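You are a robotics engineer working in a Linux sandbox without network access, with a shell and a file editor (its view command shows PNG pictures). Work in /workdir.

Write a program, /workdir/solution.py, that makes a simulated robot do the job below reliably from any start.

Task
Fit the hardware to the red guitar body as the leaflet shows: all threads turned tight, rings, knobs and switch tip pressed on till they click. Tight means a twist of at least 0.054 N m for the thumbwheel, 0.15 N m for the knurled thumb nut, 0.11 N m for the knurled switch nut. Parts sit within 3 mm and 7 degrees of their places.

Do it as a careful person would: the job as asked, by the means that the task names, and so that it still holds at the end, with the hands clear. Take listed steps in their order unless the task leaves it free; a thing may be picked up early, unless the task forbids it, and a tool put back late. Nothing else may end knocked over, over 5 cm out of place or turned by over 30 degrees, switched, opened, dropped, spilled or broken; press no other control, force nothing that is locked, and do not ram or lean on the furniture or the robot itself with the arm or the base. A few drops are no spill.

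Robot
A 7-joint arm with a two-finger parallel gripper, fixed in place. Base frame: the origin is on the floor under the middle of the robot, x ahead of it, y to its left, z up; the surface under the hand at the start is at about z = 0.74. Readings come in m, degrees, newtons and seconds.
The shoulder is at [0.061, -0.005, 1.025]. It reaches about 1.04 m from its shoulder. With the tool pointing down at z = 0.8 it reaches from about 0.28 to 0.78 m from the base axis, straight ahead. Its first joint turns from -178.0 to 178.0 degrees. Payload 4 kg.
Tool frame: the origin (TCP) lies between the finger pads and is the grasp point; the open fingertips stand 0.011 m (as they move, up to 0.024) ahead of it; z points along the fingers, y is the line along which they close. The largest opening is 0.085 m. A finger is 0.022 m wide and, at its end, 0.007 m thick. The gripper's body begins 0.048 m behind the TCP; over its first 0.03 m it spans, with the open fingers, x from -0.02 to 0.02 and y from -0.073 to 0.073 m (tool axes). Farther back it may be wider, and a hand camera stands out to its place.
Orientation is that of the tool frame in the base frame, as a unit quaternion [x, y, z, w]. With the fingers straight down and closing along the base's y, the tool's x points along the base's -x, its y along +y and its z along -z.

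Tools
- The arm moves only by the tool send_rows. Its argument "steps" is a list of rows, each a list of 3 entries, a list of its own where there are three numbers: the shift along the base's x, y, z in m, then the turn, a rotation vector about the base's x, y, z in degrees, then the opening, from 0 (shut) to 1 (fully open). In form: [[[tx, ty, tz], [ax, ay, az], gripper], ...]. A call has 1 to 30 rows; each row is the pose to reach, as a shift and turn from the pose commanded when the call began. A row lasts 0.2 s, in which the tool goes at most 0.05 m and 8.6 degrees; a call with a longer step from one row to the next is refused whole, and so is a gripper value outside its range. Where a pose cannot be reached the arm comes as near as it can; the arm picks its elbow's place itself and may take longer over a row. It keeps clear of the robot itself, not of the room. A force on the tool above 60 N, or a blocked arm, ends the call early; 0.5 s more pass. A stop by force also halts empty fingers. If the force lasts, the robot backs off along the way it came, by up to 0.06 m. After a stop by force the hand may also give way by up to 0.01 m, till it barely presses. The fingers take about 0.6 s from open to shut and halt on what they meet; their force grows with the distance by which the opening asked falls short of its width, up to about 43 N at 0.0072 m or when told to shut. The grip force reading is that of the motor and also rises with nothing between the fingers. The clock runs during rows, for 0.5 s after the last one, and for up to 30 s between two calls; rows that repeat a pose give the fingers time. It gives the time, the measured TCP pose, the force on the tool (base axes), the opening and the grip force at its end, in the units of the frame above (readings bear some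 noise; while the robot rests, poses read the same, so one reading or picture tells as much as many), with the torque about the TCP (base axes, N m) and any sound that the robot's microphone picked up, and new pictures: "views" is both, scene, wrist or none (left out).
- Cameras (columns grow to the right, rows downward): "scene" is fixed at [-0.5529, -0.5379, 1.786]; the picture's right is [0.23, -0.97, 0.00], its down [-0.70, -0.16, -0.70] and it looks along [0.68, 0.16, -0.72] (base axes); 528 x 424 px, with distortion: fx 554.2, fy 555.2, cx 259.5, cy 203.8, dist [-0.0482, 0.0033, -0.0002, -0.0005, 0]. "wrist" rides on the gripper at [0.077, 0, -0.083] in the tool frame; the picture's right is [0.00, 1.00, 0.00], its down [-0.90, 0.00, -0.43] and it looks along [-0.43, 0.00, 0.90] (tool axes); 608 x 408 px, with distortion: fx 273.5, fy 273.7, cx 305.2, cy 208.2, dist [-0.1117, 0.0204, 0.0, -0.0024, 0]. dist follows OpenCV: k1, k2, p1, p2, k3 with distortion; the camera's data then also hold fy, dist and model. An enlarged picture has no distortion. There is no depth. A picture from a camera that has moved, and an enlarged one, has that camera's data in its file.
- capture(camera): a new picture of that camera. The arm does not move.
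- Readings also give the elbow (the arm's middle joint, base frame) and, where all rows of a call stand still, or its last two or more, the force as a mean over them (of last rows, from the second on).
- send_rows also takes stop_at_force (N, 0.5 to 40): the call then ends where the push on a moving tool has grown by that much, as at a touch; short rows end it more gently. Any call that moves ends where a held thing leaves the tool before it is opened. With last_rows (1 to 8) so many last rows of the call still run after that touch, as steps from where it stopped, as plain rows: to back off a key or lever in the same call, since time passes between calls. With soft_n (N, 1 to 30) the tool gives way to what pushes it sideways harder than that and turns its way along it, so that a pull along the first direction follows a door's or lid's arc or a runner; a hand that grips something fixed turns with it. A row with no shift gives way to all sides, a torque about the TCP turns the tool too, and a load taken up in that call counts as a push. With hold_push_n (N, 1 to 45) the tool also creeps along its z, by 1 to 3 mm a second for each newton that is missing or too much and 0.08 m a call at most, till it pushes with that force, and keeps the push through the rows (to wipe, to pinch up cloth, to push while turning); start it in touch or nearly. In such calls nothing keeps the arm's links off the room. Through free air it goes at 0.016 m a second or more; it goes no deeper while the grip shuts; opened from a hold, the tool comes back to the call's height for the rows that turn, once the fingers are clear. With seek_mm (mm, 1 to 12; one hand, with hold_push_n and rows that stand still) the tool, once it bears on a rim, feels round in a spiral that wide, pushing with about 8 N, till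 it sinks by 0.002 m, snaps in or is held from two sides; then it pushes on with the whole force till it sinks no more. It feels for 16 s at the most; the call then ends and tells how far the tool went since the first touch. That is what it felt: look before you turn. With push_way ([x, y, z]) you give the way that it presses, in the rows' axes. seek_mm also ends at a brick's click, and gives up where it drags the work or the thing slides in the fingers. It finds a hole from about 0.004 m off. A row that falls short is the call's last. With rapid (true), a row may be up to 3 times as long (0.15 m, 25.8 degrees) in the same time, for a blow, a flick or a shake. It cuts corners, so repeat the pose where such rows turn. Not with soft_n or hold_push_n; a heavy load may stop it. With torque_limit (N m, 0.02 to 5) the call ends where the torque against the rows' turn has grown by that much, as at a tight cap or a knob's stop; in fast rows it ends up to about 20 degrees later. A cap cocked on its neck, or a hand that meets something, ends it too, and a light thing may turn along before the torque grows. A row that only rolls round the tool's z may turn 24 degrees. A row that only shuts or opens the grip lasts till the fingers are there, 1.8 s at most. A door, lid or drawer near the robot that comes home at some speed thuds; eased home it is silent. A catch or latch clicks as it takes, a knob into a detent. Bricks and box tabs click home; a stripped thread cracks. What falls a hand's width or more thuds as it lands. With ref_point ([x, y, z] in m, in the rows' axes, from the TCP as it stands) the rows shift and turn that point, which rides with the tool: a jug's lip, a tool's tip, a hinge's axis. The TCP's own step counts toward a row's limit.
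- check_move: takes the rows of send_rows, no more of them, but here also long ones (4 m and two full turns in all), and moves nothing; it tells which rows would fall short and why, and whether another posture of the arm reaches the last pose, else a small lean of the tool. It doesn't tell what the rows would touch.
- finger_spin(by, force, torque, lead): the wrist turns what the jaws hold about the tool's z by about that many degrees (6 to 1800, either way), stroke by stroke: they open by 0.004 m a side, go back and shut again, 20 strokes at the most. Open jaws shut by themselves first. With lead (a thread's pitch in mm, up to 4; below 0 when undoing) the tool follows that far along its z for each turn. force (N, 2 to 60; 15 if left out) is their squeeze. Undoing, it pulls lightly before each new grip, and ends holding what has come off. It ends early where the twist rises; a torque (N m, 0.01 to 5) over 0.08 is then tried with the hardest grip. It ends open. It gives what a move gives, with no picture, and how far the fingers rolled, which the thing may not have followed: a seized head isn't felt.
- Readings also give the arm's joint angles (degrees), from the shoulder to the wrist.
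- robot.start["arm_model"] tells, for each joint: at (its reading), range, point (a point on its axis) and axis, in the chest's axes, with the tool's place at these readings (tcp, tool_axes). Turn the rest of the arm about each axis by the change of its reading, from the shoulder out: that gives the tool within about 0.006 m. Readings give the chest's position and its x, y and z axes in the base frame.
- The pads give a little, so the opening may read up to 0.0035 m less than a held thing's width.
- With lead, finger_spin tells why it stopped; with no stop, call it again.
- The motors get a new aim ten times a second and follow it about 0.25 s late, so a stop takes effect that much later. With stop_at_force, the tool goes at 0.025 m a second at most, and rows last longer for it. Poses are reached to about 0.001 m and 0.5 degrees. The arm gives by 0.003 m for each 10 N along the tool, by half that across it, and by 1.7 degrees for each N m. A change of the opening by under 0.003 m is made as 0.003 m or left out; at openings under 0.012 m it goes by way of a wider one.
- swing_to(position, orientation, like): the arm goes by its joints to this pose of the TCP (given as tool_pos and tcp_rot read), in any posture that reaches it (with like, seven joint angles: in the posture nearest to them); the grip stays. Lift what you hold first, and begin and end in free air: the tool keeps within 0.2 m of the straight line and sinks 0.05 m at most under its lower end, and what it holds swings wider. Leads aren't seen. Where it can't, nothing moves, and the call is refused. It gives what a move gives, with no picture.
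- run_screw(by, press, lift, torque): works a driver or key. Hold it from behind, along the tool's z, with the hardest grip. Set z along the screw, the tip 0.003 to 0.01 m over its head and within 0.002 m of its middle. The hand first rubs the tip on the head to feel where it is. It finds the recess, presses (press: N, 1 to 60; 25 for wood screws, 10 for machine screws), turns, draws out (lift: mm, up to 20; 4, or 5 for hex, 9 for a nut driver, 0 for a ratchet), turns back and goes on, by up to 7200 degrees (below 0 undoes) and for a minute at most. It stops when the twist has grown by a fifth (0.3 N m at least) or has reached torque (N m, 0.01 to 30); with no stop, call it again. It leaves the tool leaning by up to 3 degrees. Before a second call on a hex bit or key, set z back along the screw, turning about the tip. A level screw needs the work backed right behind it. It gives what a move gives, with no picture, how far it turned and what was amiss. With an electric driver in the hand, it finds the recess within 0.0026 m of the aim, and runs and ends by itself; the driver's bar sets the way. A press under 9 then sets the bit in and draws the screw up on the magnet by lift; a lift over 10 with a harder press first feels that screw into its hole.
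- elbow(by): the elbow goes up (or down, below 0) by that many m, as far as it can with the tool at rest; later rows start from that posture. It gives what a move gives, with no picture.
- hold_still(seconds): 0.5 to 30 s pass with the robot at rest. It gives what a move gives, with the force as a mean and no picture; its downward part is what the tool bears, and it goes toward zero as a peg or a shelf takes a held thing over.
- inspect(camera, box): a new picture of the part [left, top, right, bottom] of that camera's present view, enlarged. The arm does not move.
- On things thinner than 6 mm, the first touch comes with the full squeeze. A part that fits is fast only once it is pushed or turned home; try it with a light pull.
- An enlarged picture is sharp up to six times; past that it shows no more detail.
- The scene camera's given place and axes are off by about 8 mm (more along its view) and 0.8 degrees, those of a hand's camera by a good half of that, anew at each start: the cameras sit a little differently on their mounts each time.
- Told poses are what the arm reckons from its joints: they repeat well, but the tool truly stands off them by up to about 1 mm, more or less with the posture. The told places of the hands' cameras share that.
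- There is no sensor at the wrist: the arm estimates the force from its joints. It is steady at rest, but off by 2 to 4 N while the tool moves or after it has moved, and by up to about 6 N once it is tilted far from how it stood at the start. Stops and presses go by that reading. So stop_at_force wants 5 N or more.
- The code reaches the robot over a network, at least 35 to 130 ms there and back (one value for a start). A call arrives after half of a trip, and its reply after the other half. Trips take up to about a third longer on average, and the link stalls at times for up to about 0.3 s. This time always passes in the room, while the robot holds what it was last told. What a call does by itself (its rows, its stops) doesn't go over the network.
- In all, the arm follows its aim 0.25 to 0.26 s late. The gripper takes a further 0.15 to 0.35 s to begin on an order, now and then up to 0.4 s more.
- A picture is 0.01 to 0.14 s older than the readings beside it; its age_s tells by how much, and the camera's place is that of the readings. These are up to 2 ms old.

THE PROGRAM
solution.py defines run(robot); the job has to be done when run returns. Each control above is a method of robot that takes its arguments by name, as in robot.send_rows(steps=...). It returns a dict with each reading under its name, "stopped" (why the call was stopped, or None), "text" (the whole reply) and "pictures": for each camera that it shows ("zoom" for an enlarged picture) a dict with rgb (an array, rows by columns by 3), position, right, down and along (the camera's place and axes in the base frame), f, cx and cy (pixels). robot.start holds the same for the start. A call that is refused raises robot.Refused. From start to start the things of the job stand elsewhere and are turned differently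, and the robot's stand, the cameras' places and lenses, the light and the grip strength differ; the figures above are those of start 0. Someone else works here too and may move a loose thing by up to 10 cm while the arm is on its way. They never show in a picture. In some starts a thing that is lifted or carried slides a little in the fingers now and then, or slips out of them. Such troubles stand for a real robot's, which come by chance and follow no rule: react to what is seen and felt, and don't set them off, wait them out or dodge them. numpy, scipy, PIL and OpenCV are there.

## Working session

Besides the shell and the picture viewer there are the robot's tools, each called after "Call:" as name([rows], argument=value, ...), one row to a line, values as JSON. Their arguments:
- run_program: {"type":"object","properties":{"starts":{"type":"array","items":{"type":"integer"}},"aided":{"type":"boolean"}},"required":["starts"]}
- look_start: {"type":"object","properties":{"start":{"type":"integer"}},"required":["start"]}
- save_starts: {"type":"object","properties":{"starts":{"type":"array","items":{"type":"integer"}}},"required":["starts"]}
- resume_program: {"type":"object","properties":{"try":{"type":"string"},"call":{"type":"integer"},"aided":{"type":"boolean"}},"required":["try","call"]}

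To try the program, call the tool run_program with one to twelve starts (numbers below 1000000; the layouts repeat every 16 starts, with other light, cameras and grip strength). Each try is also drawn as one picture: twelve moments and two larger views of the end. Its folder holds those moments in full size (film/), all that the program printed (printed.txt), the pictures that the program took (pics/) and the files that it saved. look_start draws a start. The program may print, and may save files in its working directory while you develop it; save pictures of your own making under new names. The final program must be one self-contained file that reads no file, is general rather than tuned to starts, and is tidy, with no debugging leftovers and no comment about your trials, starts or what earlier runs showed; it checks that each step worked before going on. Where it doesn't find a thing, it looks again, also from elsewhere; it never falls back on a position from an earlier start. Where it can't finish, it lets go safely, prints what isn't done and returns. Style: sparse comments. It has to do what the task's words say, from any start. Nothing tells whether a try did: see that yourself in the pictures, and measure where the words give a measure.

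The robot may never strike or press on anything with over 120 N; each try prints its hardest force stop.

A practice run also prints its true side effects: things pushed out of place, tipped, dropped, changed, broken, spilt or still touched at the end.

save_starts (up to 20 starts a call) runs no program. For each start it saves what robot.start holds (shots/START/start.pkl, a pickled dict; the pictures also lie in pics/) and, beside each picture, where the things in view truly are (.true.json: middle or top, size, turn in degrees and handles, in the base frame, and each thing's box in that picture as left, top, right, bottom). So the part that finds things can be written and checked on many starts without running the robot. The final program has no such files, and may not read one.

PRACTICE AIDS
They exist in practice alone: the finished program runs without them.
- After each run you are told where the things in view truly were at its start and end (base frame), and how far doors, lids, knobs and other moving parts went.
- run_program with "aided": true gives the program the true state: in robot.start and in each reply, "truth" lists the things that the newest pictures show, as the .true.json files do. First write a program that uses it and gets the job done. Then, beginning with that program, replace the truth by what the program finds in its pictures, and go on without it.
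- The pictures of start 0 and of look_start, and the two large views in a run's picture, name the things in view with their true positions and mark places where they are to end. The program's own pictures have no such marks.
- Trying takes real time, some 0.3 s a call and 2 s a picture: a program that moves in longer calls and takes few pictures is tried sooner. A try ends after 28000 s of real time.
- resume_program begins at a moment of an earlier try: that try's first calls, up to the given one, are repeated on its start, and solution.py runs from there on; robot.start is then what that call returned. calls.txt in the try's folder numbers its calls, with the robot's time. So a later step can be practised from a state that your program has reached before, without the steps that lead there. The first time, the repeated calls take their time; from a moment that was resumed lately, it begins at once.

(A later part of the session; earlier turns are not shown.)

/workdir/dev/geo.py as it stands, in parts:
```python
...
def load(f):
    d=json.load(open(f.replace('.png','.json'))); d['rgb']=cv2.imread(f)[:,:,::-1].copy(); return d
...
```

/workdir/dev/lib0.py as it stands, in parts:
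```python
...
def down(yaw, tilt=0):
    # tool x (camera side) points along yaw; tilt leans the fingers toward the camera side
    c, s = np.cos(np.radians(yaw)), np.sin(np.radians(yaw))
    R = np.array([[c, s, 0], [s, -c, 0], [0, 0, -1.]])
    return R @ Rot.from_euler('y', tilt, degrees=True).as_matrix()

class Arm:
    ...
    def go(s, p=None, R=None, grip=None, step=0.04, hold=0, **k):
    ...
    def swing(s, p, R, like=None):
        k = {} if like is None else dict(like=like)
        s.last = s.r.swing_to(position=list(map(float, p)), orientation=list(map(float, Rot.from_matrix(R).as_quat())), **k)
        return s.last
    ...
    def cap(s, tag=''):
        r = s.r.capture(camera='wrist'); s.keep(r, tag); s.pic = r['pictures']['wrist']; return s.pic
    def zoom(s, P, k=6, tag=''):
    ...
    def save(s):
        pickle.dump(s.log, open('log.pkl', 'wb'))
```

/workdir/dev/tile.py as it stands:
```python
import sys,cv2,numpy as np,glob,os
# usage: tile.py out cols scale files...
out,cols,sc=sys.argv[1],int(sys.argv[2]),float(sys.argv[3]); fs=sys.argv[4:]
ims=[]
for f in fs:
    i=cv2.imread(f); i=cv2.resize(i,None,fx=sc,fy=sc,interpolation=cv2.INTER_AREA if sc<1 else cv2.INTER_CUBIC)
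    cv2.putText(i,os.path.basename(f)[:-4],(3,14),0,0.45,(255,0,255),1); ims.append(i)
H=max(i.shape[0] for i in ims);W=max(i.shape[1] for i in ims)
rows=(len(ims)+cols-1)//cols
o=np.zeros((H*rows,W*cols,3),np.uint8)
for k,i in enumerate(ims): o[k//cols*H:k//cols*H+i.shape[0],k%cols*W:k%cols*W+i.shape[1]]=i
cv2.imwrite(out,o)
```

View /workdir/v/a.png

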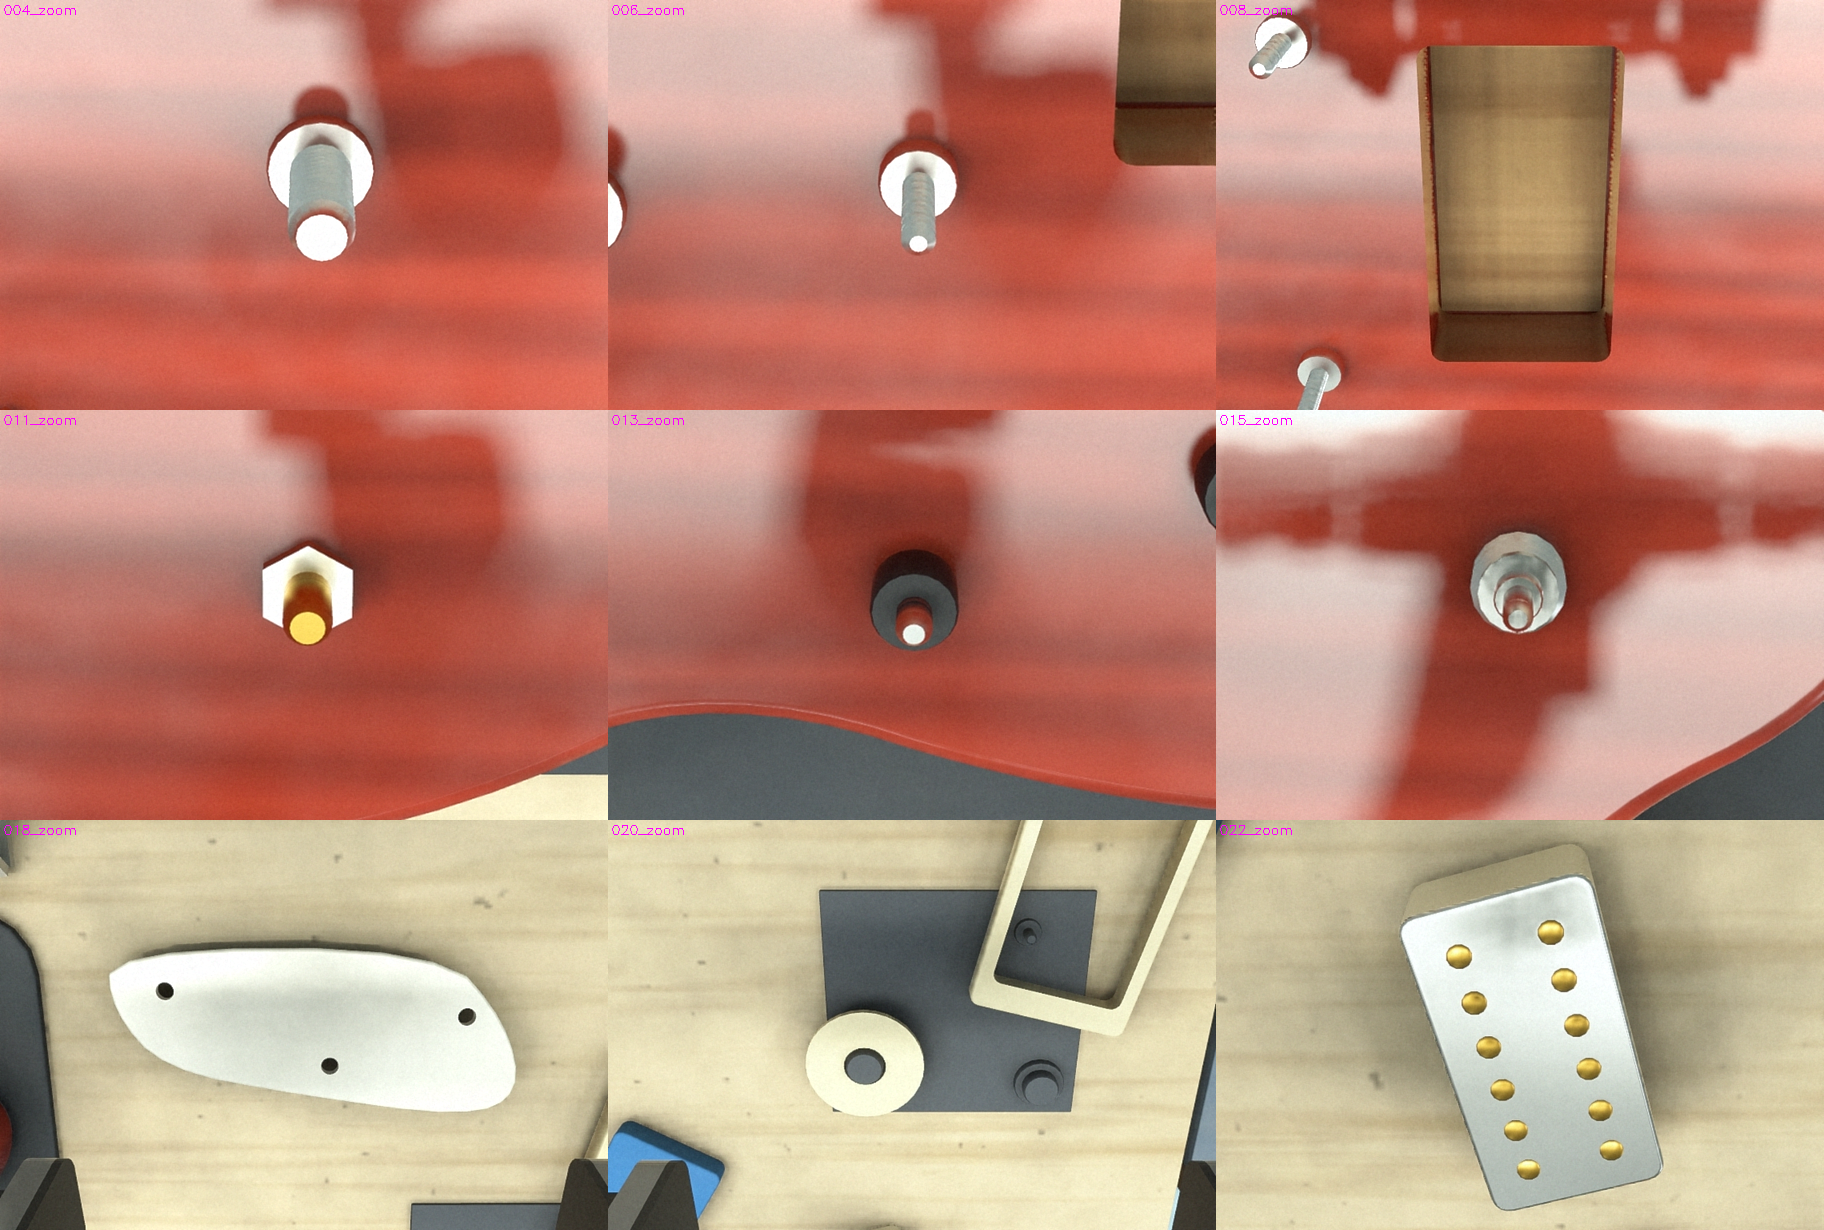

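View /workdir/v/b.png

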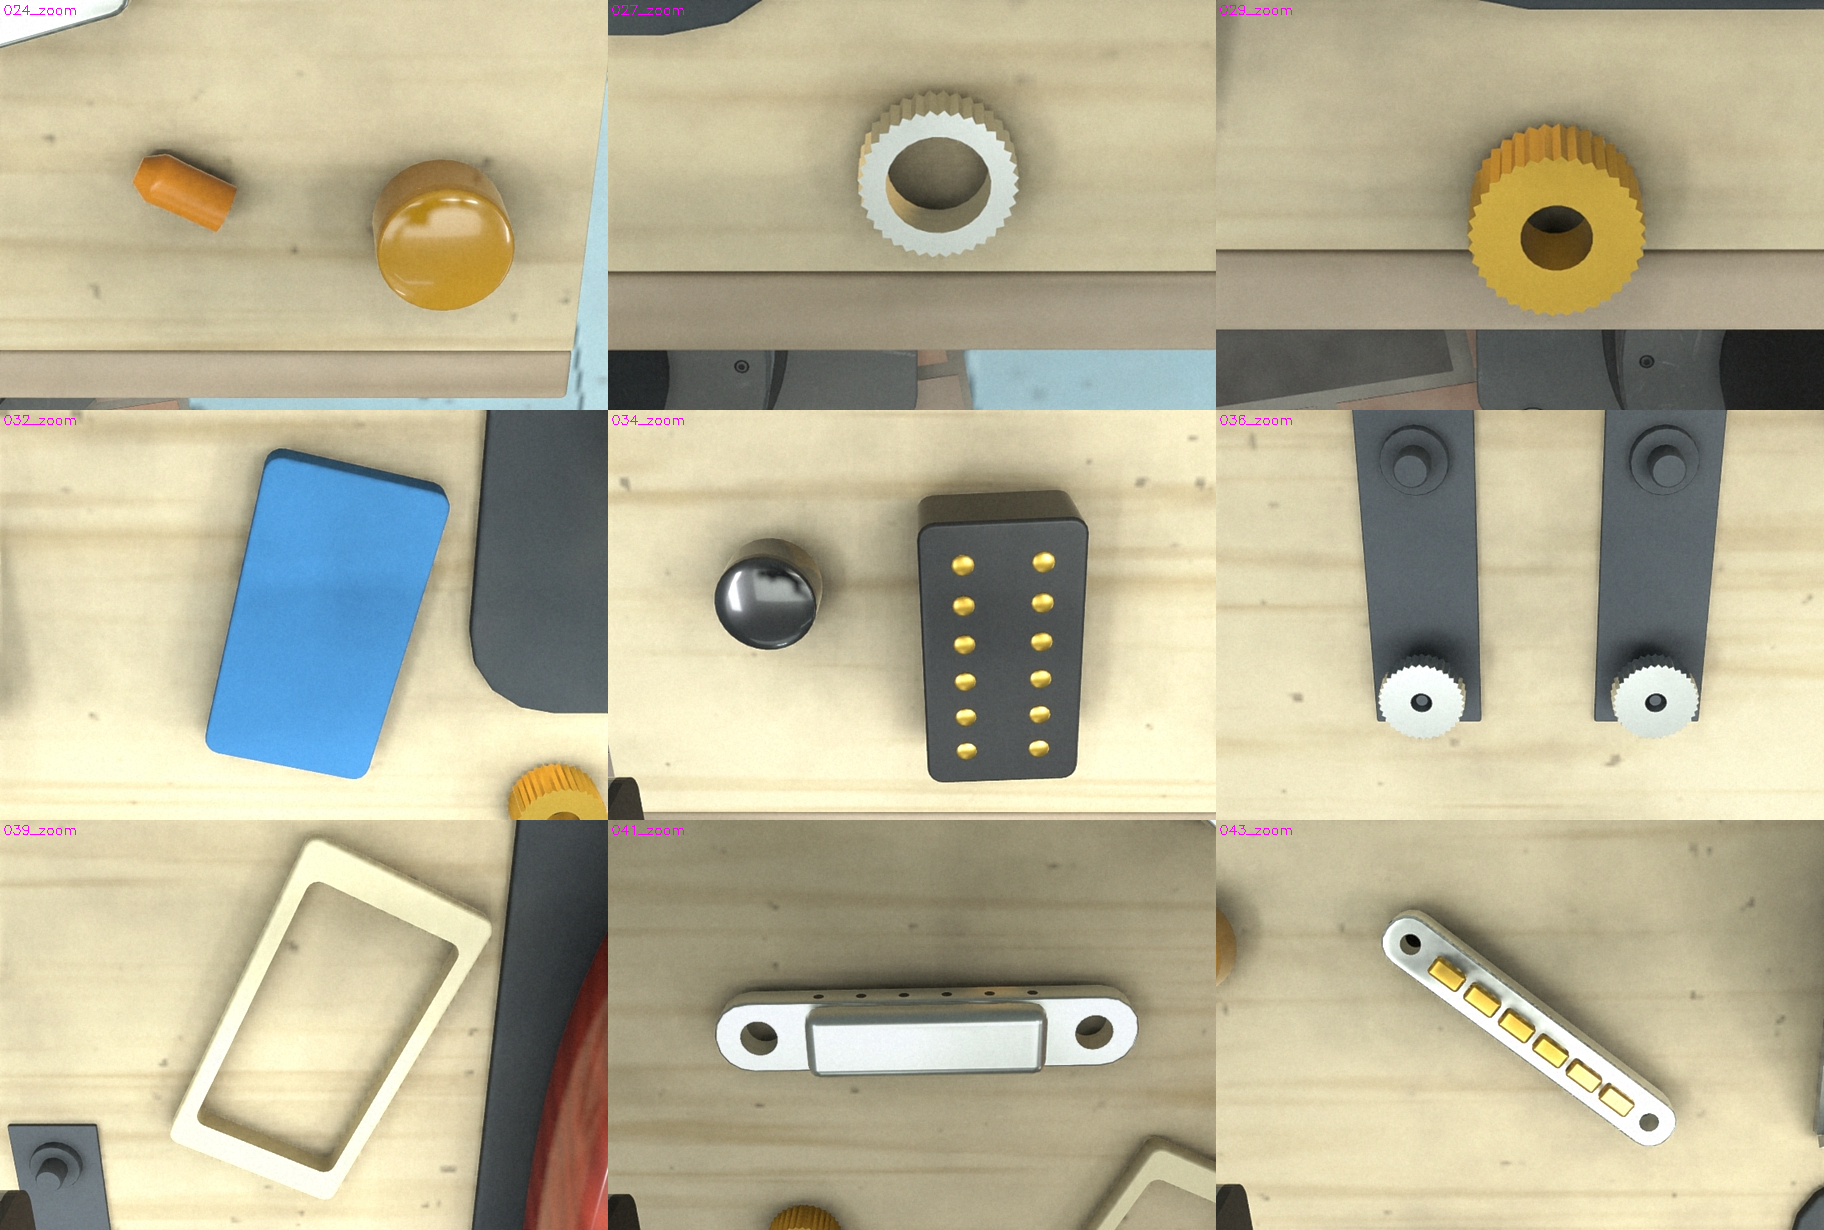

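View /workdir/v/c.png

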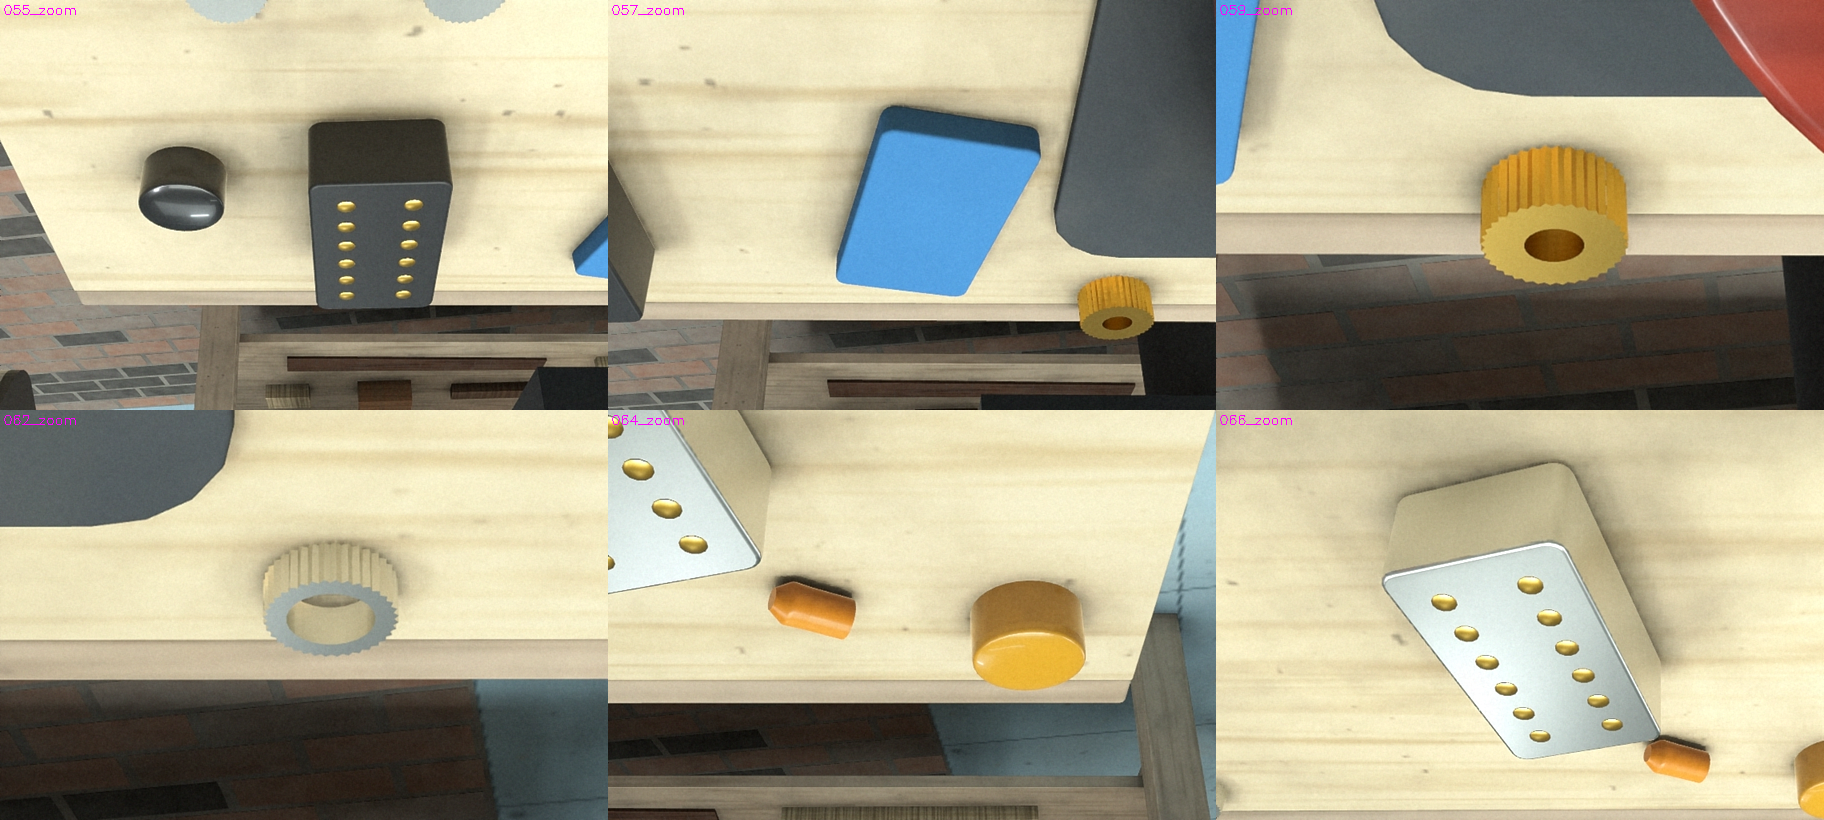

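```bash
cd /workdir
cat > dev/e3.py <<'E'
def look(a,P,yaw,tilt,dist,ks,tag):
    R=down(yaw,tilt); al=R@np.array([-.4305,0,.9026])
    p=np.array(P)-al*dist-R@np.array([.077,0,-.083])
    a.go(p,R,hold=2)
    for Q,k in ks: a.zoom(Q,k,tag)
    print(tag,a.p,a.last['joint angles'])
def run(robot):
    a=Arm(robot)
    r=a.swing([0.5,0,1.0],down(0),like=[0,25,0,80,0,75,0])
    C=[.572,-.025,.785]
    S=[[.614,.11,.795],[.532,.11,.795],[.61,.065,.795],[.535,.065,.795],[.662,-.154,.795],[.488,.153,.79],[.458,.109,.79],[.459,.059,.79],[.479,.01,.79],[.511,-.029,.79],[.488,-.078,.79],[.504,-.119,.79]]
    for yaw,tilt,dist in [(0,0,.22),(0,20,.35),(60,-10,.28),(120,0,.25),(-60,-15,.3),(-120,0,.25),(0,-15,.27)]:
        look(a,C,yaw,tilt,dist,[(C,dist/.11)],'cav')
    for P in S:
        for yaw,tilt in [(100,-15),(0,-5),(-100,-15)]:
            look(a,P,yaw,tilt,.21,[(P,6)],'s')
    look(a,[.45,.28,.74],0,0,.3,[],'f')
    for g in (1,.5,0):
        a.go(grip=g,hold=5); print(a.last['grip_width'],a.last['grip_force'])
        a.cap('f')
        w=a.last['grip_width']/2
        for sgn in ((1,-1) if g else (1,)):
            a.zoom(a.p+a.R@[0,sgn*w,.005],4,'f%.4f'%(2*w))
    a.save()
E
cat dev/lib0.py dev/e3.py > solution.py
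```

```text
(no output)
```

Call:
run_program(starts=[1], aided=true)

```text
start 1: the program ran to its end; ended at 157 s after 99 calls; force stops 0; side effects: none; picture: runs/006_start1/film.png
truly, at the start (base frame, m): pickup pad middle [0.525, -0.259, 0.744], turned -121.0 degrees; silver pickup middle [0.48, -0.343, 0.751], turned -74.0 degrees; pickup pad middle [0.432, 0.246, 0.744], turned -103.0 degrees; black pickup middle [0.439, 0.342, 0.751], turned -87.0 degrees; guitar bridge middle [0.781, 0.284, 0.747], turned -38.0 degrees; tailpiece middle [0.702, 0.321, 0.747], turned -179.0 degrees; switch washer middle [0.589, -0.342, 0.749], turned -90.0 degrees; pickguard middle [0.703, -0.298, 0.749], turned -90.0 degrees; pickup ring middle [0.646, -0.407, 0.745], turned 76.0 degrees; pickup ring middle [0.62, 0.258, 0.743], turned -116.0 degrees; thumbwheel middle [0.529, 0.33, 0.751], turned -90.0 degrees; knurled thumb nut middle [0.635, 0.355, 0.745], turned -35.0 degrees; thumbwheel middle [0.529, 0.38, 0.751], turned -90.0 degrees; knurled thumb nut middle [0.383, 0.191, 0.745], turned 98.0 degrees; gold knob middle [0.405, -0.421, 0.747], turned -155.0 degrees; gold knob middle [0.803, 0.371, 0.747], turned 88.0 degrees
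truly, at the end (base frame, m): pickup pad middle [0.525, -0.259, 0.744], turned -121.0 degrees; pickup pad middle [0.432, 0.246, 0.744], turned -103.0 degrees; black pickup middle [0.439, 0.342, 0.751], turned -87.0 degrees; guitar bridge middle [0.781, 0.284, 0.747], turned -38.0 degrees; tailpiece middle [0.702, 0.321, 0.747], turned -179.0 degrees; switch washer middle [0.589, -0.342, 0.749], turned -90.0 degrees; pickguard middle [0.703, -0.298, 0.749], turned -90.0 degrees; pickup ring middle [0.646, -0.407, 0.745], turned 76.0 degrees; pickup ring middle [0.62, 0.258, 0.743], turned -116.0 degrees; thumbwheel middle [0.529, 0.33, 0.751], turned -90.0 degrees; knurled thumb nut middle [0.635, 0.355, 0.745], turned -35.0 degrees; thumbwheel middle [0.529, 0.38, 0.751], turned -90.0 degrees; knurled thumb nut middle [0.383, 0.191, 0.745], turned 98.0 degrees; gold knob middle [0.803, 0.371, 0.747], turned 88.0 degrees; black knob middle [0.449, 0.399, 0.747], turned 166.0 degrees; electric guitar body middle [0.574, -0.001, 0.776], turned -90.0 degrees
9, 122.4, 99.6, -82.9, 106.5, -175.2]
s [0.5465 0.1288 0.8938] [56.4, 94.0, 131.1, 99.4, -88.5, 116.2, -175.5]
s [0.5248 0.0699 0.8948] [44.2, 62.6, 93.2, 101.4, -72.8, 98.5, -43.1]
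s [0.5825 0.0956 0.8935] [53.9, 88.0, 121.8, 95.2, -86.1, 106.3, -175.2]
s [0.5825 0.0958 0.8937] [53.9, 88.0, 121.8, 95.2, -86.1, 106.3, -175.1]
s [0.6025 0.0252 0.8943] [31.6, 64.2, 86.5, 84.0, -75.2, 99.4, -49.4]
s [0.5461 0.0868 0.8944] [56.2, 88.5, 123.4, 100.9, -82.1, 107.4, -175.6]
s [0.545  0.0867 0.8948] [53.0, 93.2, 130.2, 101.0, -86.3, 115.1, -175.0]
s [0.5286 0.0256 0.8942] [37.9, 60.5, 89.9, 100.2, -70.6, 96.6, -39.5]
s [ 0.6321 -0.0902  0.8937] [31.5, 85.4, 117.4, 86.2, -88.3, 102.5, -175.5]
s [ 0.6321 -0.0899  0.8941] [31.6, 85.4, 117.3, 86.2, -88.3, 102.5, -175.4]
s [ 0.6543 -0.1939  0.894 ] [-2.0, 67.1, 75.7, 53.4, -74.6, 103.1, -48.5]
s [0.5185 0.1073 0.8906] [56.5, 94.8, 132.1, 104.4, -84.5, 117.4, -175.5]
s [0.5186 0.1072 0.8908] [56.4, 94.8, 132.1, 104.4, -84.5, 117.3, -175.4]
s [0.4818 0.113  0.8894] [53.4, 63.6, 97.7, 109.9, -73.1, 98.9, -42.7]
s [0.4565 0.1404 0.8891] [65.9, 95.2, 133.8, 112.7, -77.8, 117.4, -175.3]
s [0.4563 0.1395 0.8897] [65.9, 95.2, 133.8, 112.8, -77.6, 117.3, -175.2]
s [0.451  0.0688 0.8895] [49.7, 62.1, 99.5, 115.5, -69.1, 98.5, -33.3]
s [0.4517 0.0937 0.8894] [61.0, 95.3, 134.7, 115.3, -75.0, 117.3, -175.4]
s [0.4509 0.0918 0.8895] [60.8, 95.2, 134.6, 115.4, -74.9, 117.2, -175.5]
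s [0.4523 0.0193 0.8899] [41.9, 59.6, 96.5, 114.5, -66.7, 96.5, -27.4]
s [0.4682 0.0456 0.8896] [53.3, 95.2, 134.2, 113.8, -76.1, 117.5, -175.5]
s [0.4682 0.0442 0.8897] [53.1, 95.0, 134.1, 113.8, -76.0, 117.4, -175.5]
s [ 0.4719 -0.0301  0.889 ] [33.0, 61.6, 95.0, 108.9, -67.6, 99.1, -24.1]
s [0.4983 0.0042 0.8894] [46.0, 95.1, 133.1, 109.9, -80.2, 117.4, -175.5]
s [0.4976 0.0035 0.8896] [46.0, 95.1, 133.1, 110.1, -80.1, 117.3, -175.2]
s [ 0.5037 -0.0688  0.8901] [25.7, 60.5, 89.3, 100.8, -67.7, 97.7, -26.9]
s [ 0.4816 -0.0404  0.8892] [40.7, 95.2, 133.6, 111.9, -78.0, 117.6, -175.5]
s [ 0.4811 -0.0412  0.8893] [40.6, 95.0, 133.5, 112.1, -78.0, 117.5, -175.2]
s [ 0.4812 -0.1188  0.8893] [19.0, 61.2, 90.2, 101.2, -66.5, 99.1, -19.6]
s [ 0.4953 -0.0809  0.8893] [34.7, 95.3, 133.1, 109.1, -80.7, 117.3, -175.3]
s [ 0.4942 -0.0815  0.8895] [34.6, 95.0, 132.9, 109.5, -80.8, 117.3, -175.3]
s [ 0.4972 -0.1588  0.8901] [12.4, 61.9, 87.6, 94.6, -67.3, 100.0, -19.8]
f [0.5019 0.281  0.927 ] [70.6, 59.3, 87.3, 82.6, -59.3, 91.2, 11.9]
0.0853 0.1
0.0428 0.1
0.0 35.0
```

```bash
cd /workdir/runs/006_start1/pics; F=($(ls *zoom.png)); echo ${#F[@]}; head -8 ../printed.txt; python3 ../../../dev/tile.py /workdir/v/a.png 4 .7 ${F[@]:0:7} ${F[@]:43:5};  python3 ../../../dev/tile.py /workdir/v/b.png 3 1 $(ls *wrist.png | tail -3)
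```

```text
48
cav [ 0.589  -0.0253  0.9   ] [-6.5, 37.3, -6.0, 81.5, 3.9, 61.3, -0.2]
cav [ 0.5617 -0.0253  1.0294] [-9.6, 14.6, -7.7, 96.4, 1.8, 49.2, 1.9]
cav [0.6083 0.0384 0.9441] [0.4, 42.9, -15.9, 64.4, 17.9, 81.2, 43.2]
cav [0.5567 0.0011 0.9281] [-20.7, 35.6, -34.6, 86.2, 21.8, 64.5, 102.0]
cav [ 0.5921 -0.0595  0.9415] [-38.4, 86.4, -125.9, 76.9, 87.3, 116.6, 175.1]
cav [ 0.5897 -0.0597  0.9414] [-38.3, 86.2, -125.6, 76.8, 87.0, 117.0, 175.4]
cav [ 0.5893 -0.0591  0.9405] [-38.3, 86.3, -125.6, 77.0, 87.0, 116.9, 175.2]
s [0.607  0.1507 0.895 ] [-5.2, 67.1, -79.0, 68.5, 74.4, 100.6, 40.3]
```

View /workdir/v/a.png

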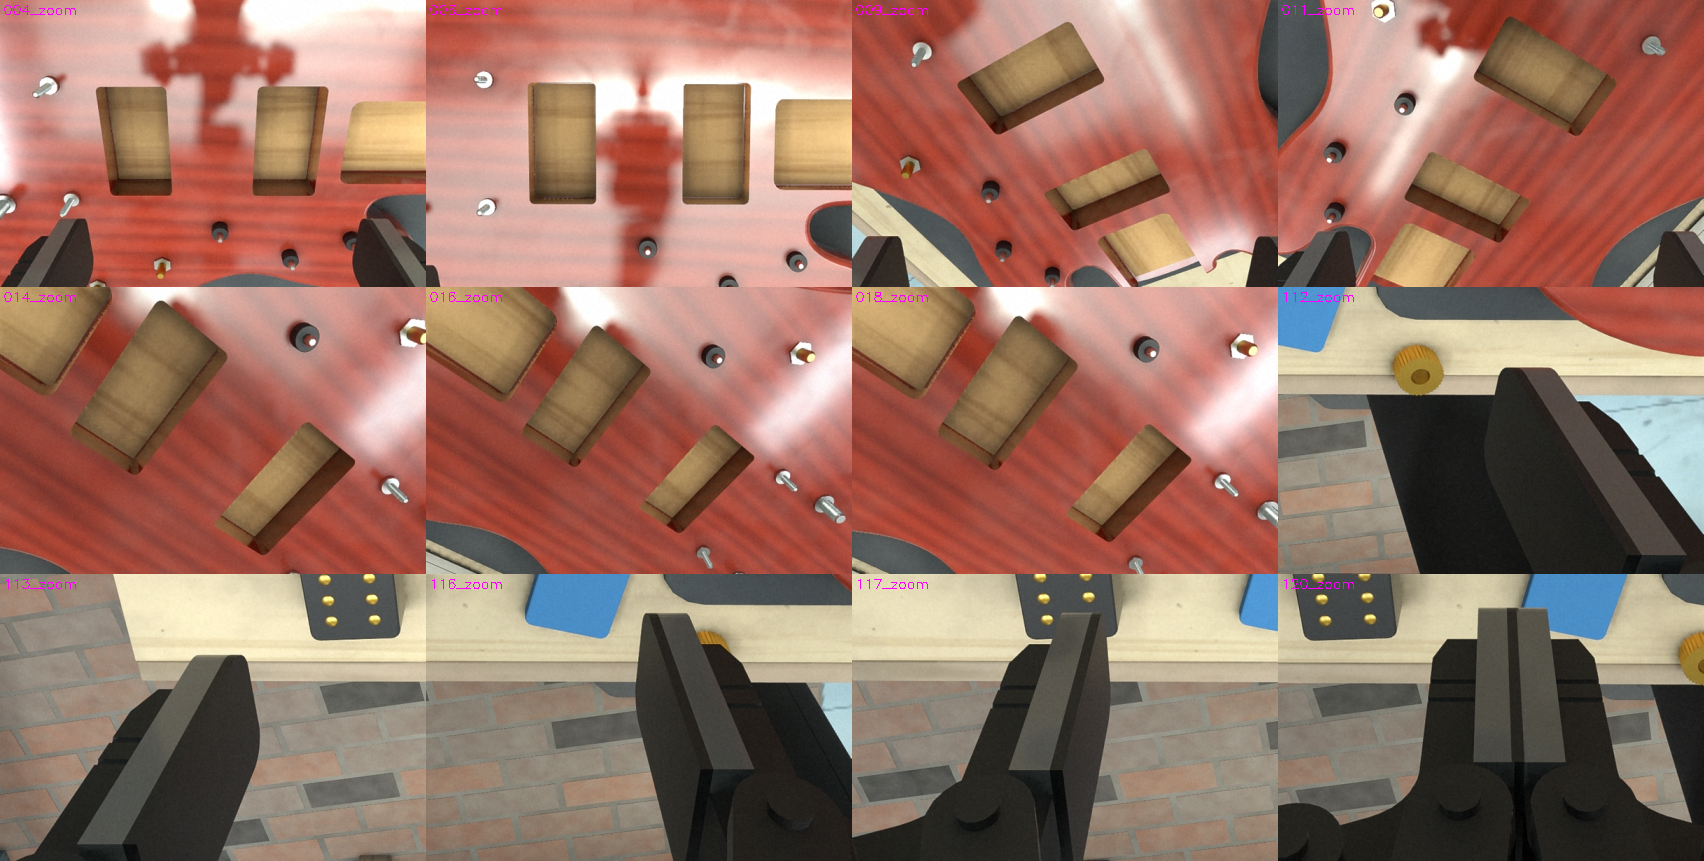

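View /workdir/v/b.png

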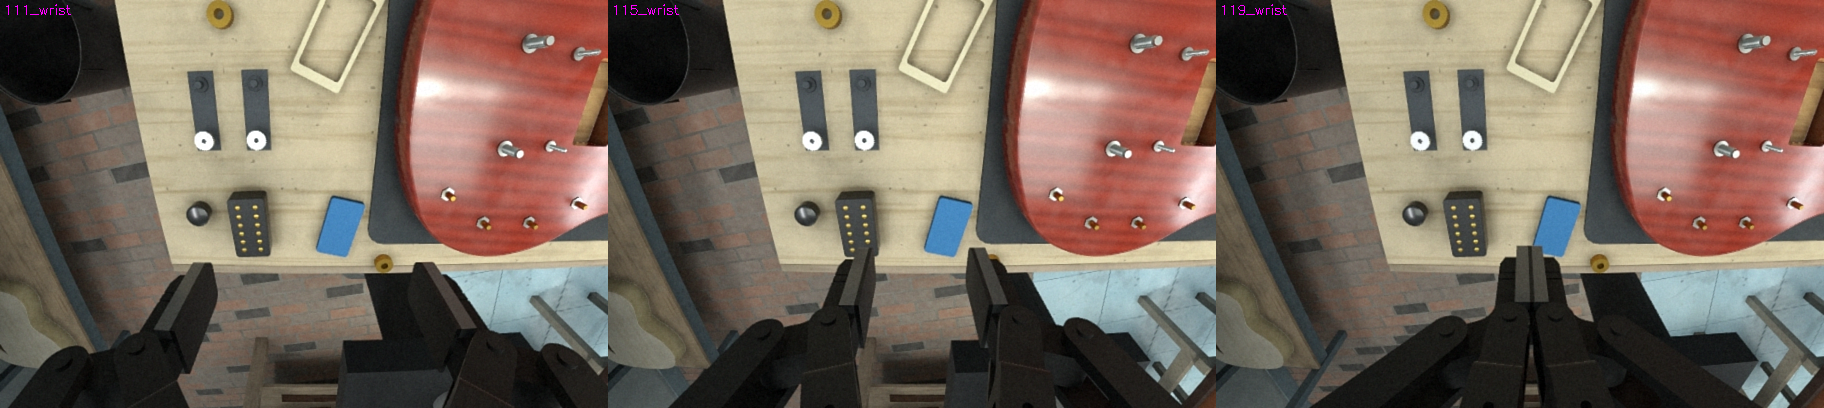

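```bash
cd /workdir; python3 -c "
import pickle,numpy as np
from scipy.spatial.transform import Rotation as Rot
np.set_printoptions(precision=4,suppress=True,linewidth=150)
L=pickle.load(open('runs/006_start1/log.pkl','rb'))
T=[];A=[]
for e in L:
    p=e['pic'];C=np.array([p['right'],p['down'],p['along']]).T
    T.append(e['R'].T@(p['position']-e['p']));A.append(e['R'].T@C)
print(np.mean(T,0),np.std(T,0));print(np.mean(A,0),np.std(A,0))
for e in L[:3]+L[-4:]: print({k:v for k,v in e['pic'].items() if k in('f','cx','cy','fy','age_s','dist')},e['pic']['rgb'].shape)
for s in range(16):
    d=pickle.load(open(f'shots/{s}/start.pkl','rb'));p=d['pictures']['wrist'];R=Rot.from_quat(d['tcp_rot']).as_matrix()
    import json
    t=json.load(open(f'shots/{s}/pics/000_scene.true.json'))['things']
    print(s,R.T@(p['position']-d['tool_pos']),R.T@p['along'],p['f'],p['cx'],p['cy'],p['dist'],t[1]['foot_top_z'],d['chest position'])
"

```

```text
[ 0.0771 -0.0001 -0.0824] [0.0005 0.0006 0.0002]
[[-0.0008 -0.9028 -0.4301]
 [ 1.     -0.0007 -0.0004]
 [ 0.     -0.4301  0.9028]] [[0.0006 0.0005 0.001 ]
 [0.     0.0007 0.0009]
 [0.0009 0.001  0.0005]]
{'f': 519.0, 'cx': 302.6, 'cy': 207.2, 'age_s': 0.139} (410, 608, 3)
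{'f': 850.4, 'cx': 308.4, 'cy': 206.9, 'age_s': 0.125} (410, 608, 3)
{'f': 672.9, 'cx': 301.7, 'cy': 201.3, 'age_s': 0.124} (410, 608, 3)
{'f': 1029.7, 'cx': 100.0, 'cy': -93.4, 'age_s': 0.108} (410, 608, 3)
{'f': 1037.0, 'cx': 511.4, 'cy': -94.4, 'age_s': 0.108} (410, 608, 3)
{'f': 273.5, 'cx': 305.2, 'cy': 208.2, 'fy': 273.7, 'dist': array([-0.1117,  0.0204,  0.    , -0.0024,  0.    ]), 'age_s': 0.137} (408, 608, 3)
{'f': 1052.2, 'cx': 303.5, 'cy': -95.5, 'age_s': 0.114} (410, 608, 3)
0 [ 0.0774 -0.     -0.0827] [-0.4305  0.001   0.9026] 273.5 305.2 208.2 [-0.1117  0.0204  0.     -0.0024  0.    ] [0.74, 0.762] [-0.0, 0.0001, 1.0249]
1 [ 0.0773 -0.     -0.082 ] [-0.431  -0.0012  0.9023] 273.5 305.2 208.2 [-0.1117  0.0204  0.     -0.0024  0.    ] [0.74, 0.762] [0.0001, -0.0, 1.0248]
2 [ 0.0778  0.     -0.0822] [-0.4312 -0.0015  0.9022] 273.5 305.2 208.2 [-0.1117  0.0204  0.     -0.0024  0.    ] [0.74, 0.762] [-0.0001, 0.0001, 1.0249]
3 [ 0.0773 -0.0002 -0.0823] [-0.4293 -0.0009  0.9032] 273.5 305.2 208.2 [-0.1117  0.0204  0.     -0.0024  0.    ] [0.74, 0.762] [-0.0001, 0.0001, 1.0247]
4 [ 0.0777 -0.0003 -0.0824] [-0.4299  0.0001  0.9028] 273.5 305.2 208.2 [-0.1117  0.0204  0.     -0.0024  0.    ] [0.74, 0.762] [0.0, -0.0, 1.0247]
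5 [ 0.0763  0.0001 -0.0823] [-0.4305  0.0013  0.9025] 273.5 305.2 208.2 [-0.1117  0.0204  0.     -0.0024  0.    ] [0.74, 0.762] [0.0, -0.0002, 1.0249]
6 [ 0.0773 -0.0002 -0.0825] [-0.43   -0.0011  0.9029] 273.5 305.2 208.2 [-0.1117  0.0204  0.     -0.0024  0.    ] [0.74, 0.762] [-0.0001, 0.0001, 1.0248]
7 [ 0.0771 -0.0009 -0.082 ] [-0.4306 -0.0002  0.9026] 273.5 305.2 208.2 [-0.1117  0.0204  0.     -0.0024  0.    ] [0.74, 0.762] [0.0, 0.0001, 1.0248]
8 [ 0.0769  0.0009 -0.0822] [-0.4315  0.0003  0.9021] 273.5 305.2 208.2 [-0.1117  0.0204  0.     -0.0024  0.    ] [0.74, 0.762] [0.0001, -0.0001, 1.0249]
9 [ 0.0764 -0.0006 -0.082 ] [-0.4297  0.0013  0.9029] 273.5 305.2 208.2 [-0.1117  0.0204  0.     -0.0024  0.    ] [0.74, 0.762] [0.0, 0.0001, 1.0247]
10 [ 0.0769  0.0004 -0.0823] [-0.4312 -0.0008  0.9023] 273.5 305.2 208.2 [-0.1117  0.0204  0.     -0.0024  0.    ] [0.74, 0.762] [0.0, -0.0001, 1.0249]
11 [ 0.0774  0.0004 -0.0826] [-0.43   -0.0012  0.9028] 273.5 305.2 208.2 [-0.1117  0.0204  0.     -0.0024  0.    ] [0.74, 0.762] [-0.0001, -0.0, 1.0247]
12 [ 0.0768 -0.0006 -0.0823] [-0.4284 -0.0013  0.9036] 273.5 305.2 208.2 [-0.1117  0.0204  0.     -0.0024  0.    ] [0.74, 0.762] [-0.0001, 0.0001, 1.0248]
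13 [ 0.0773  0.0005 -0.0821] [-0.4297 -0.0021  0.9029] 273.5 305.2 208.2 [-0.1117  0.0204  0.     -0.0024  0.    ] [0.74, 0.762] [0.0, 0.0, 1.0249]
14 [ 0.0775  0.0004 -0.0822] [-0.432   0.0003  0.9018] 273.5 305.2 208.2 [-0.1117  0.0204  0.     -0.0024  0.    ] [0.74, 0.762] [0.0001, 0.0001, 1.0251]
15 [ 0.0773 -0.0001 -0.0826] [-0.4299  0.0007  0.9029] 273.5 305.2 208.2 [-0.1117  0.0204  0.     -0.0024  0.    ] [0.74, 0.762] [-0.0001, -0.0001, 1.0248]
```

Call:
save_starts(starts=[16,17,33,1001])

```text
shots/16: start.pkl, pics/000_scene.true.json, pics/000_wrist.true.json
shots/17: start.pkl, pics/000_scene.true.json, pics/000_wrist.true.json
shots/33: start.pkl, pics/000_scene.true.json, pics/000_wrist.true.json
shots/1001: start.pkl, pics/000_scene.true.json, pics/000_wrist.true.json
```

```bash
cd /workdir; python3 -c "
import pickle,numpy as np,json
from scipy.spatial.transform import Rotation as Rot
np.set_printoptions(precision=2,suppress=True,linewidth=150)
L=pickle.load(open('runs/006_start1/log.pkl','rb'))
M=np.array([[0,-.9028,-.4301],[1,0,0],[0,-.4301,.9028]])
for e in L[:24]+L[-9:]:
    p=e['pic'];C=np.array([p['right'],p['down'],p['along']]).T
    R=C@M.T
    d=(p['position']-R@[.077,0,-.0824]-e['p'])*1e3
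    print(d,R.T@d,Rot.from_matrix(e['R'].T@R).as_rotvec(degrees=True),e['p']*1e3)
for s in (0,16,1,17,33,9,1001):
    d=pickle.load(open(f'shots/{s}/start.pkl','rb'))
    t=json.load(open(f'shots/{s}/pics/000_scene.true.json'))['things']
    print(s,d['tool_pos'],d['pictures']['scene']['position'],d['pictures']['wrist']['f'],[x['centre'] for x in t[:3]])
"

```

```text
[-0.95 -0.14 -0.03] [-0.95  0.14  0.03] [ 0.03 -0.01  0.02] [589.  -25.3 900. ]
[-0.86  0.01 -0.35] [-0.93 -0.01  0.04] [ 0.02 -0.08 -0.  ] [ 561.7  -25.3 1029.4]
[-0.89 -0.32 -0.17] [-0.68 -0.61  0.29] [-0.03  0.03  0.01] [608.3  38.4 944.1]
[-0.51 -0.3  -0.1 ] [ 0.   -0.59  0.1 ] [-0.04  0.06  0.01] [556.7   1.1 928.1]
[-0.8  -0.09 -0.39] [0.75 0.37 0.32] [-0.1   0.04  0.1 ] [592.1 -59.5 941.5]
[-0.25 -0.42  0.11] [ 0.43 -0.17 -0.19] [ 0.01 -0.09  0.06] [589.7 -59.7 941.4]
[-0.64 -0.14 -0.  ] [ 0.59  0.28 -0.05] [-0.   -0.09  0.09] [589.3 -59.1 940.5]
[-0.36 -0.45 -0.32] [-0.29 -0.43  0.41] [0.07 0.02 0.04] [607.  150.7 895. ]
[-0.83 -0.11  0.08] [-0.83  0.11 -0.01] [ 0.1   0.05 -0.  ] [636.6 109.7 899.7]
[-0.6  -0.35 -0.17] [0.48 0.53 0.05] [ 0.   -0.11  0.03] [606.9  69.8 894.4]
[-0.37 -0.25  0.02] [ 0.14 -0.43 -0.05] [0.05 0.08 0.04] [546.5 129.3 894.7]
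[-0.73 -0.08 -0.1 ] [ 0.54 -0.5  -0.04] [0.01 0.02 0.04] [546.5 128.8 893.8]
[-0.61 -0.17  0.01] [ 0.26  0.57 -0.08] [-0.04  0.03  0.06] [524.8  69.9 894.8]
[-0.64 -0.11 -0.13] [ 0.46 -0.48  0.01] [-0.02 -0.05  0.02] [582.5  95.6 893.5]
[-0.59 -0.22 -0.15] [ 0.36 -0.53  0.06] [-0.06 -0.04 -0.01] [582.5  95.8 893.7]
[-0.24 -0.37  0.22] [ 0.34  0.17 -0.32] [ 0.03 -0.06  0.09] [602.5  25.2 894.3]
[-0.78  0.02 -0.07] [ 0.58 -0.52 -0.09] [-0.08 -0.   -0.03] [546.1  86.8 894.4]
[-0.25 -0.22 -0.4 ] [ 0.14 -0.33  0.38] [ 0.   -0.04 -0.02] [545.   86.7 894.8]
[-0.87 -0.1   0.09] [ 0.23  0.84 -0.15] [-0.02 -0.13  0.04] [528.6  25.6 894.2]
[-0.86 -0.08 -0.23] [ 0.51 -0.72  0.1 ] [-0.04  0.03  0.05] [632.1 -90.2 893.7]
[-0.85 -0.19 -0.34] [ 0.45 -0.79  0.23] [-0.09  0.04  0.11] [632.1 -89.9 894.1]
[-0.38 -0.16 -0.02] [ 0.22  0.35 -0.04] [ 0.01 -0.03 -0.05] [ 654.3 -193.9  894. ]
[-0.69 -0.36  0.01] [ 0.24 -0.74 -0.07] [ 0.06 -0.05  0.02] [518.5 107.3 890.6]
[-0.65 -0.23 -0.07] [ 0.32 -0.61 -0.01] [ 0.04 -0.06  0.  ] [518.6 107.2 890.8]
[-0.46 -0.29 -0.38] [0.45 0.41 0.27] [ 0.08 -0.03  0.07] [ 497.2 -158.8  890.1]
[-0.67 -0.42  0.09] [-0.67  0.41 -0.09] [ 0.07 -0.    0.07] [502.  280.6 927. ]
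[-0.67 -0.42  0.09] [-0.67  0.41 -0.09] [ 0.07 -0.    0.06] [502.  280.6 927. ]
[-0.67 -0.42  0.09] [-0.67  0.41 -0.09] [ 0.07 -0.    0.06] [502.  280.6 927. ]
[-0.67 -0.42  0.09] [-0.67  0.41 -0.09] [-0.04 -0.    0.06] [502.  280.6 927. ]
[-0.67 -0.42  0.09] [-0.67  0.41 -0.09] [-0.04 -0.    0.07] [502.  280.6 927. ]
[-0.67 -0.42  0.09] [-0.67  0.41 -0.09] [-0.04 -0.    0.06] [502.  280.6 927. ]
[-0.67 -0.42  0.09] [-0.67  0.41 -0.09] [-0.04 -0.    0.06] [502.  280.6 927. ]
[-0.67 -0.42  0.09] [-0.67  0.41 -0.09] [-0.04 -0.    0.06] [502.  280.6 927. ]
0 [0.4872, -0.082, 1.0925] [-0.55 -0.54  1.79] 273.5 [[0.151, -0.432, 0.744], [0.024, -0.487, 0.751], [0.521, -0.099, 0.744]]
16 [0.4561, -0.0587, 1.0684] [-0.71 -0.29  1.62] 273.5 [[0.151, -0.432, 0.744], [0.024, -0.487, 0.751], [0.521, -0.099, 0.744]]
1 [0.5048, -0.1048, 1.0129] [0.11 0.58 1.48] 273.5 [[0.525, -0.259, 0.744], [0.48, -0.343, 0.751], [0.432, 0.246, 0.744]]
17 [0.4458, 0.1132, 1.0409] [ 0.03 -0.75  1.83] 273.5 [[0.525, -0.259, 0.744], [0.48, -0.343, 0.751], [0.432, 0.246, 0.744]]
33 [0.3583, -0.3859, 1.0016] [0.22 0.56 1.58] 273.5 [[0.525, -0.259, 0.744], [0.48, -0.343, 0.751], [0.431, 0.246, 0.744]]
9 [0.1364, -0.4388, 1.0546] [0.77 0.39 1.38] 273.5 [[0.08, -0.46, 0.744], [0.005, -0.504, 0.751], [0.448, -0.064, 0.744]]
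1001 [0.0181, -0.3761, 1.0992] [ 0.24 -0.13  1.85] 273.5 [[0.08, -0.46, 0.744], [0.005, -0.504, 0.751], [0.448, -0.064, 0.744]]
```

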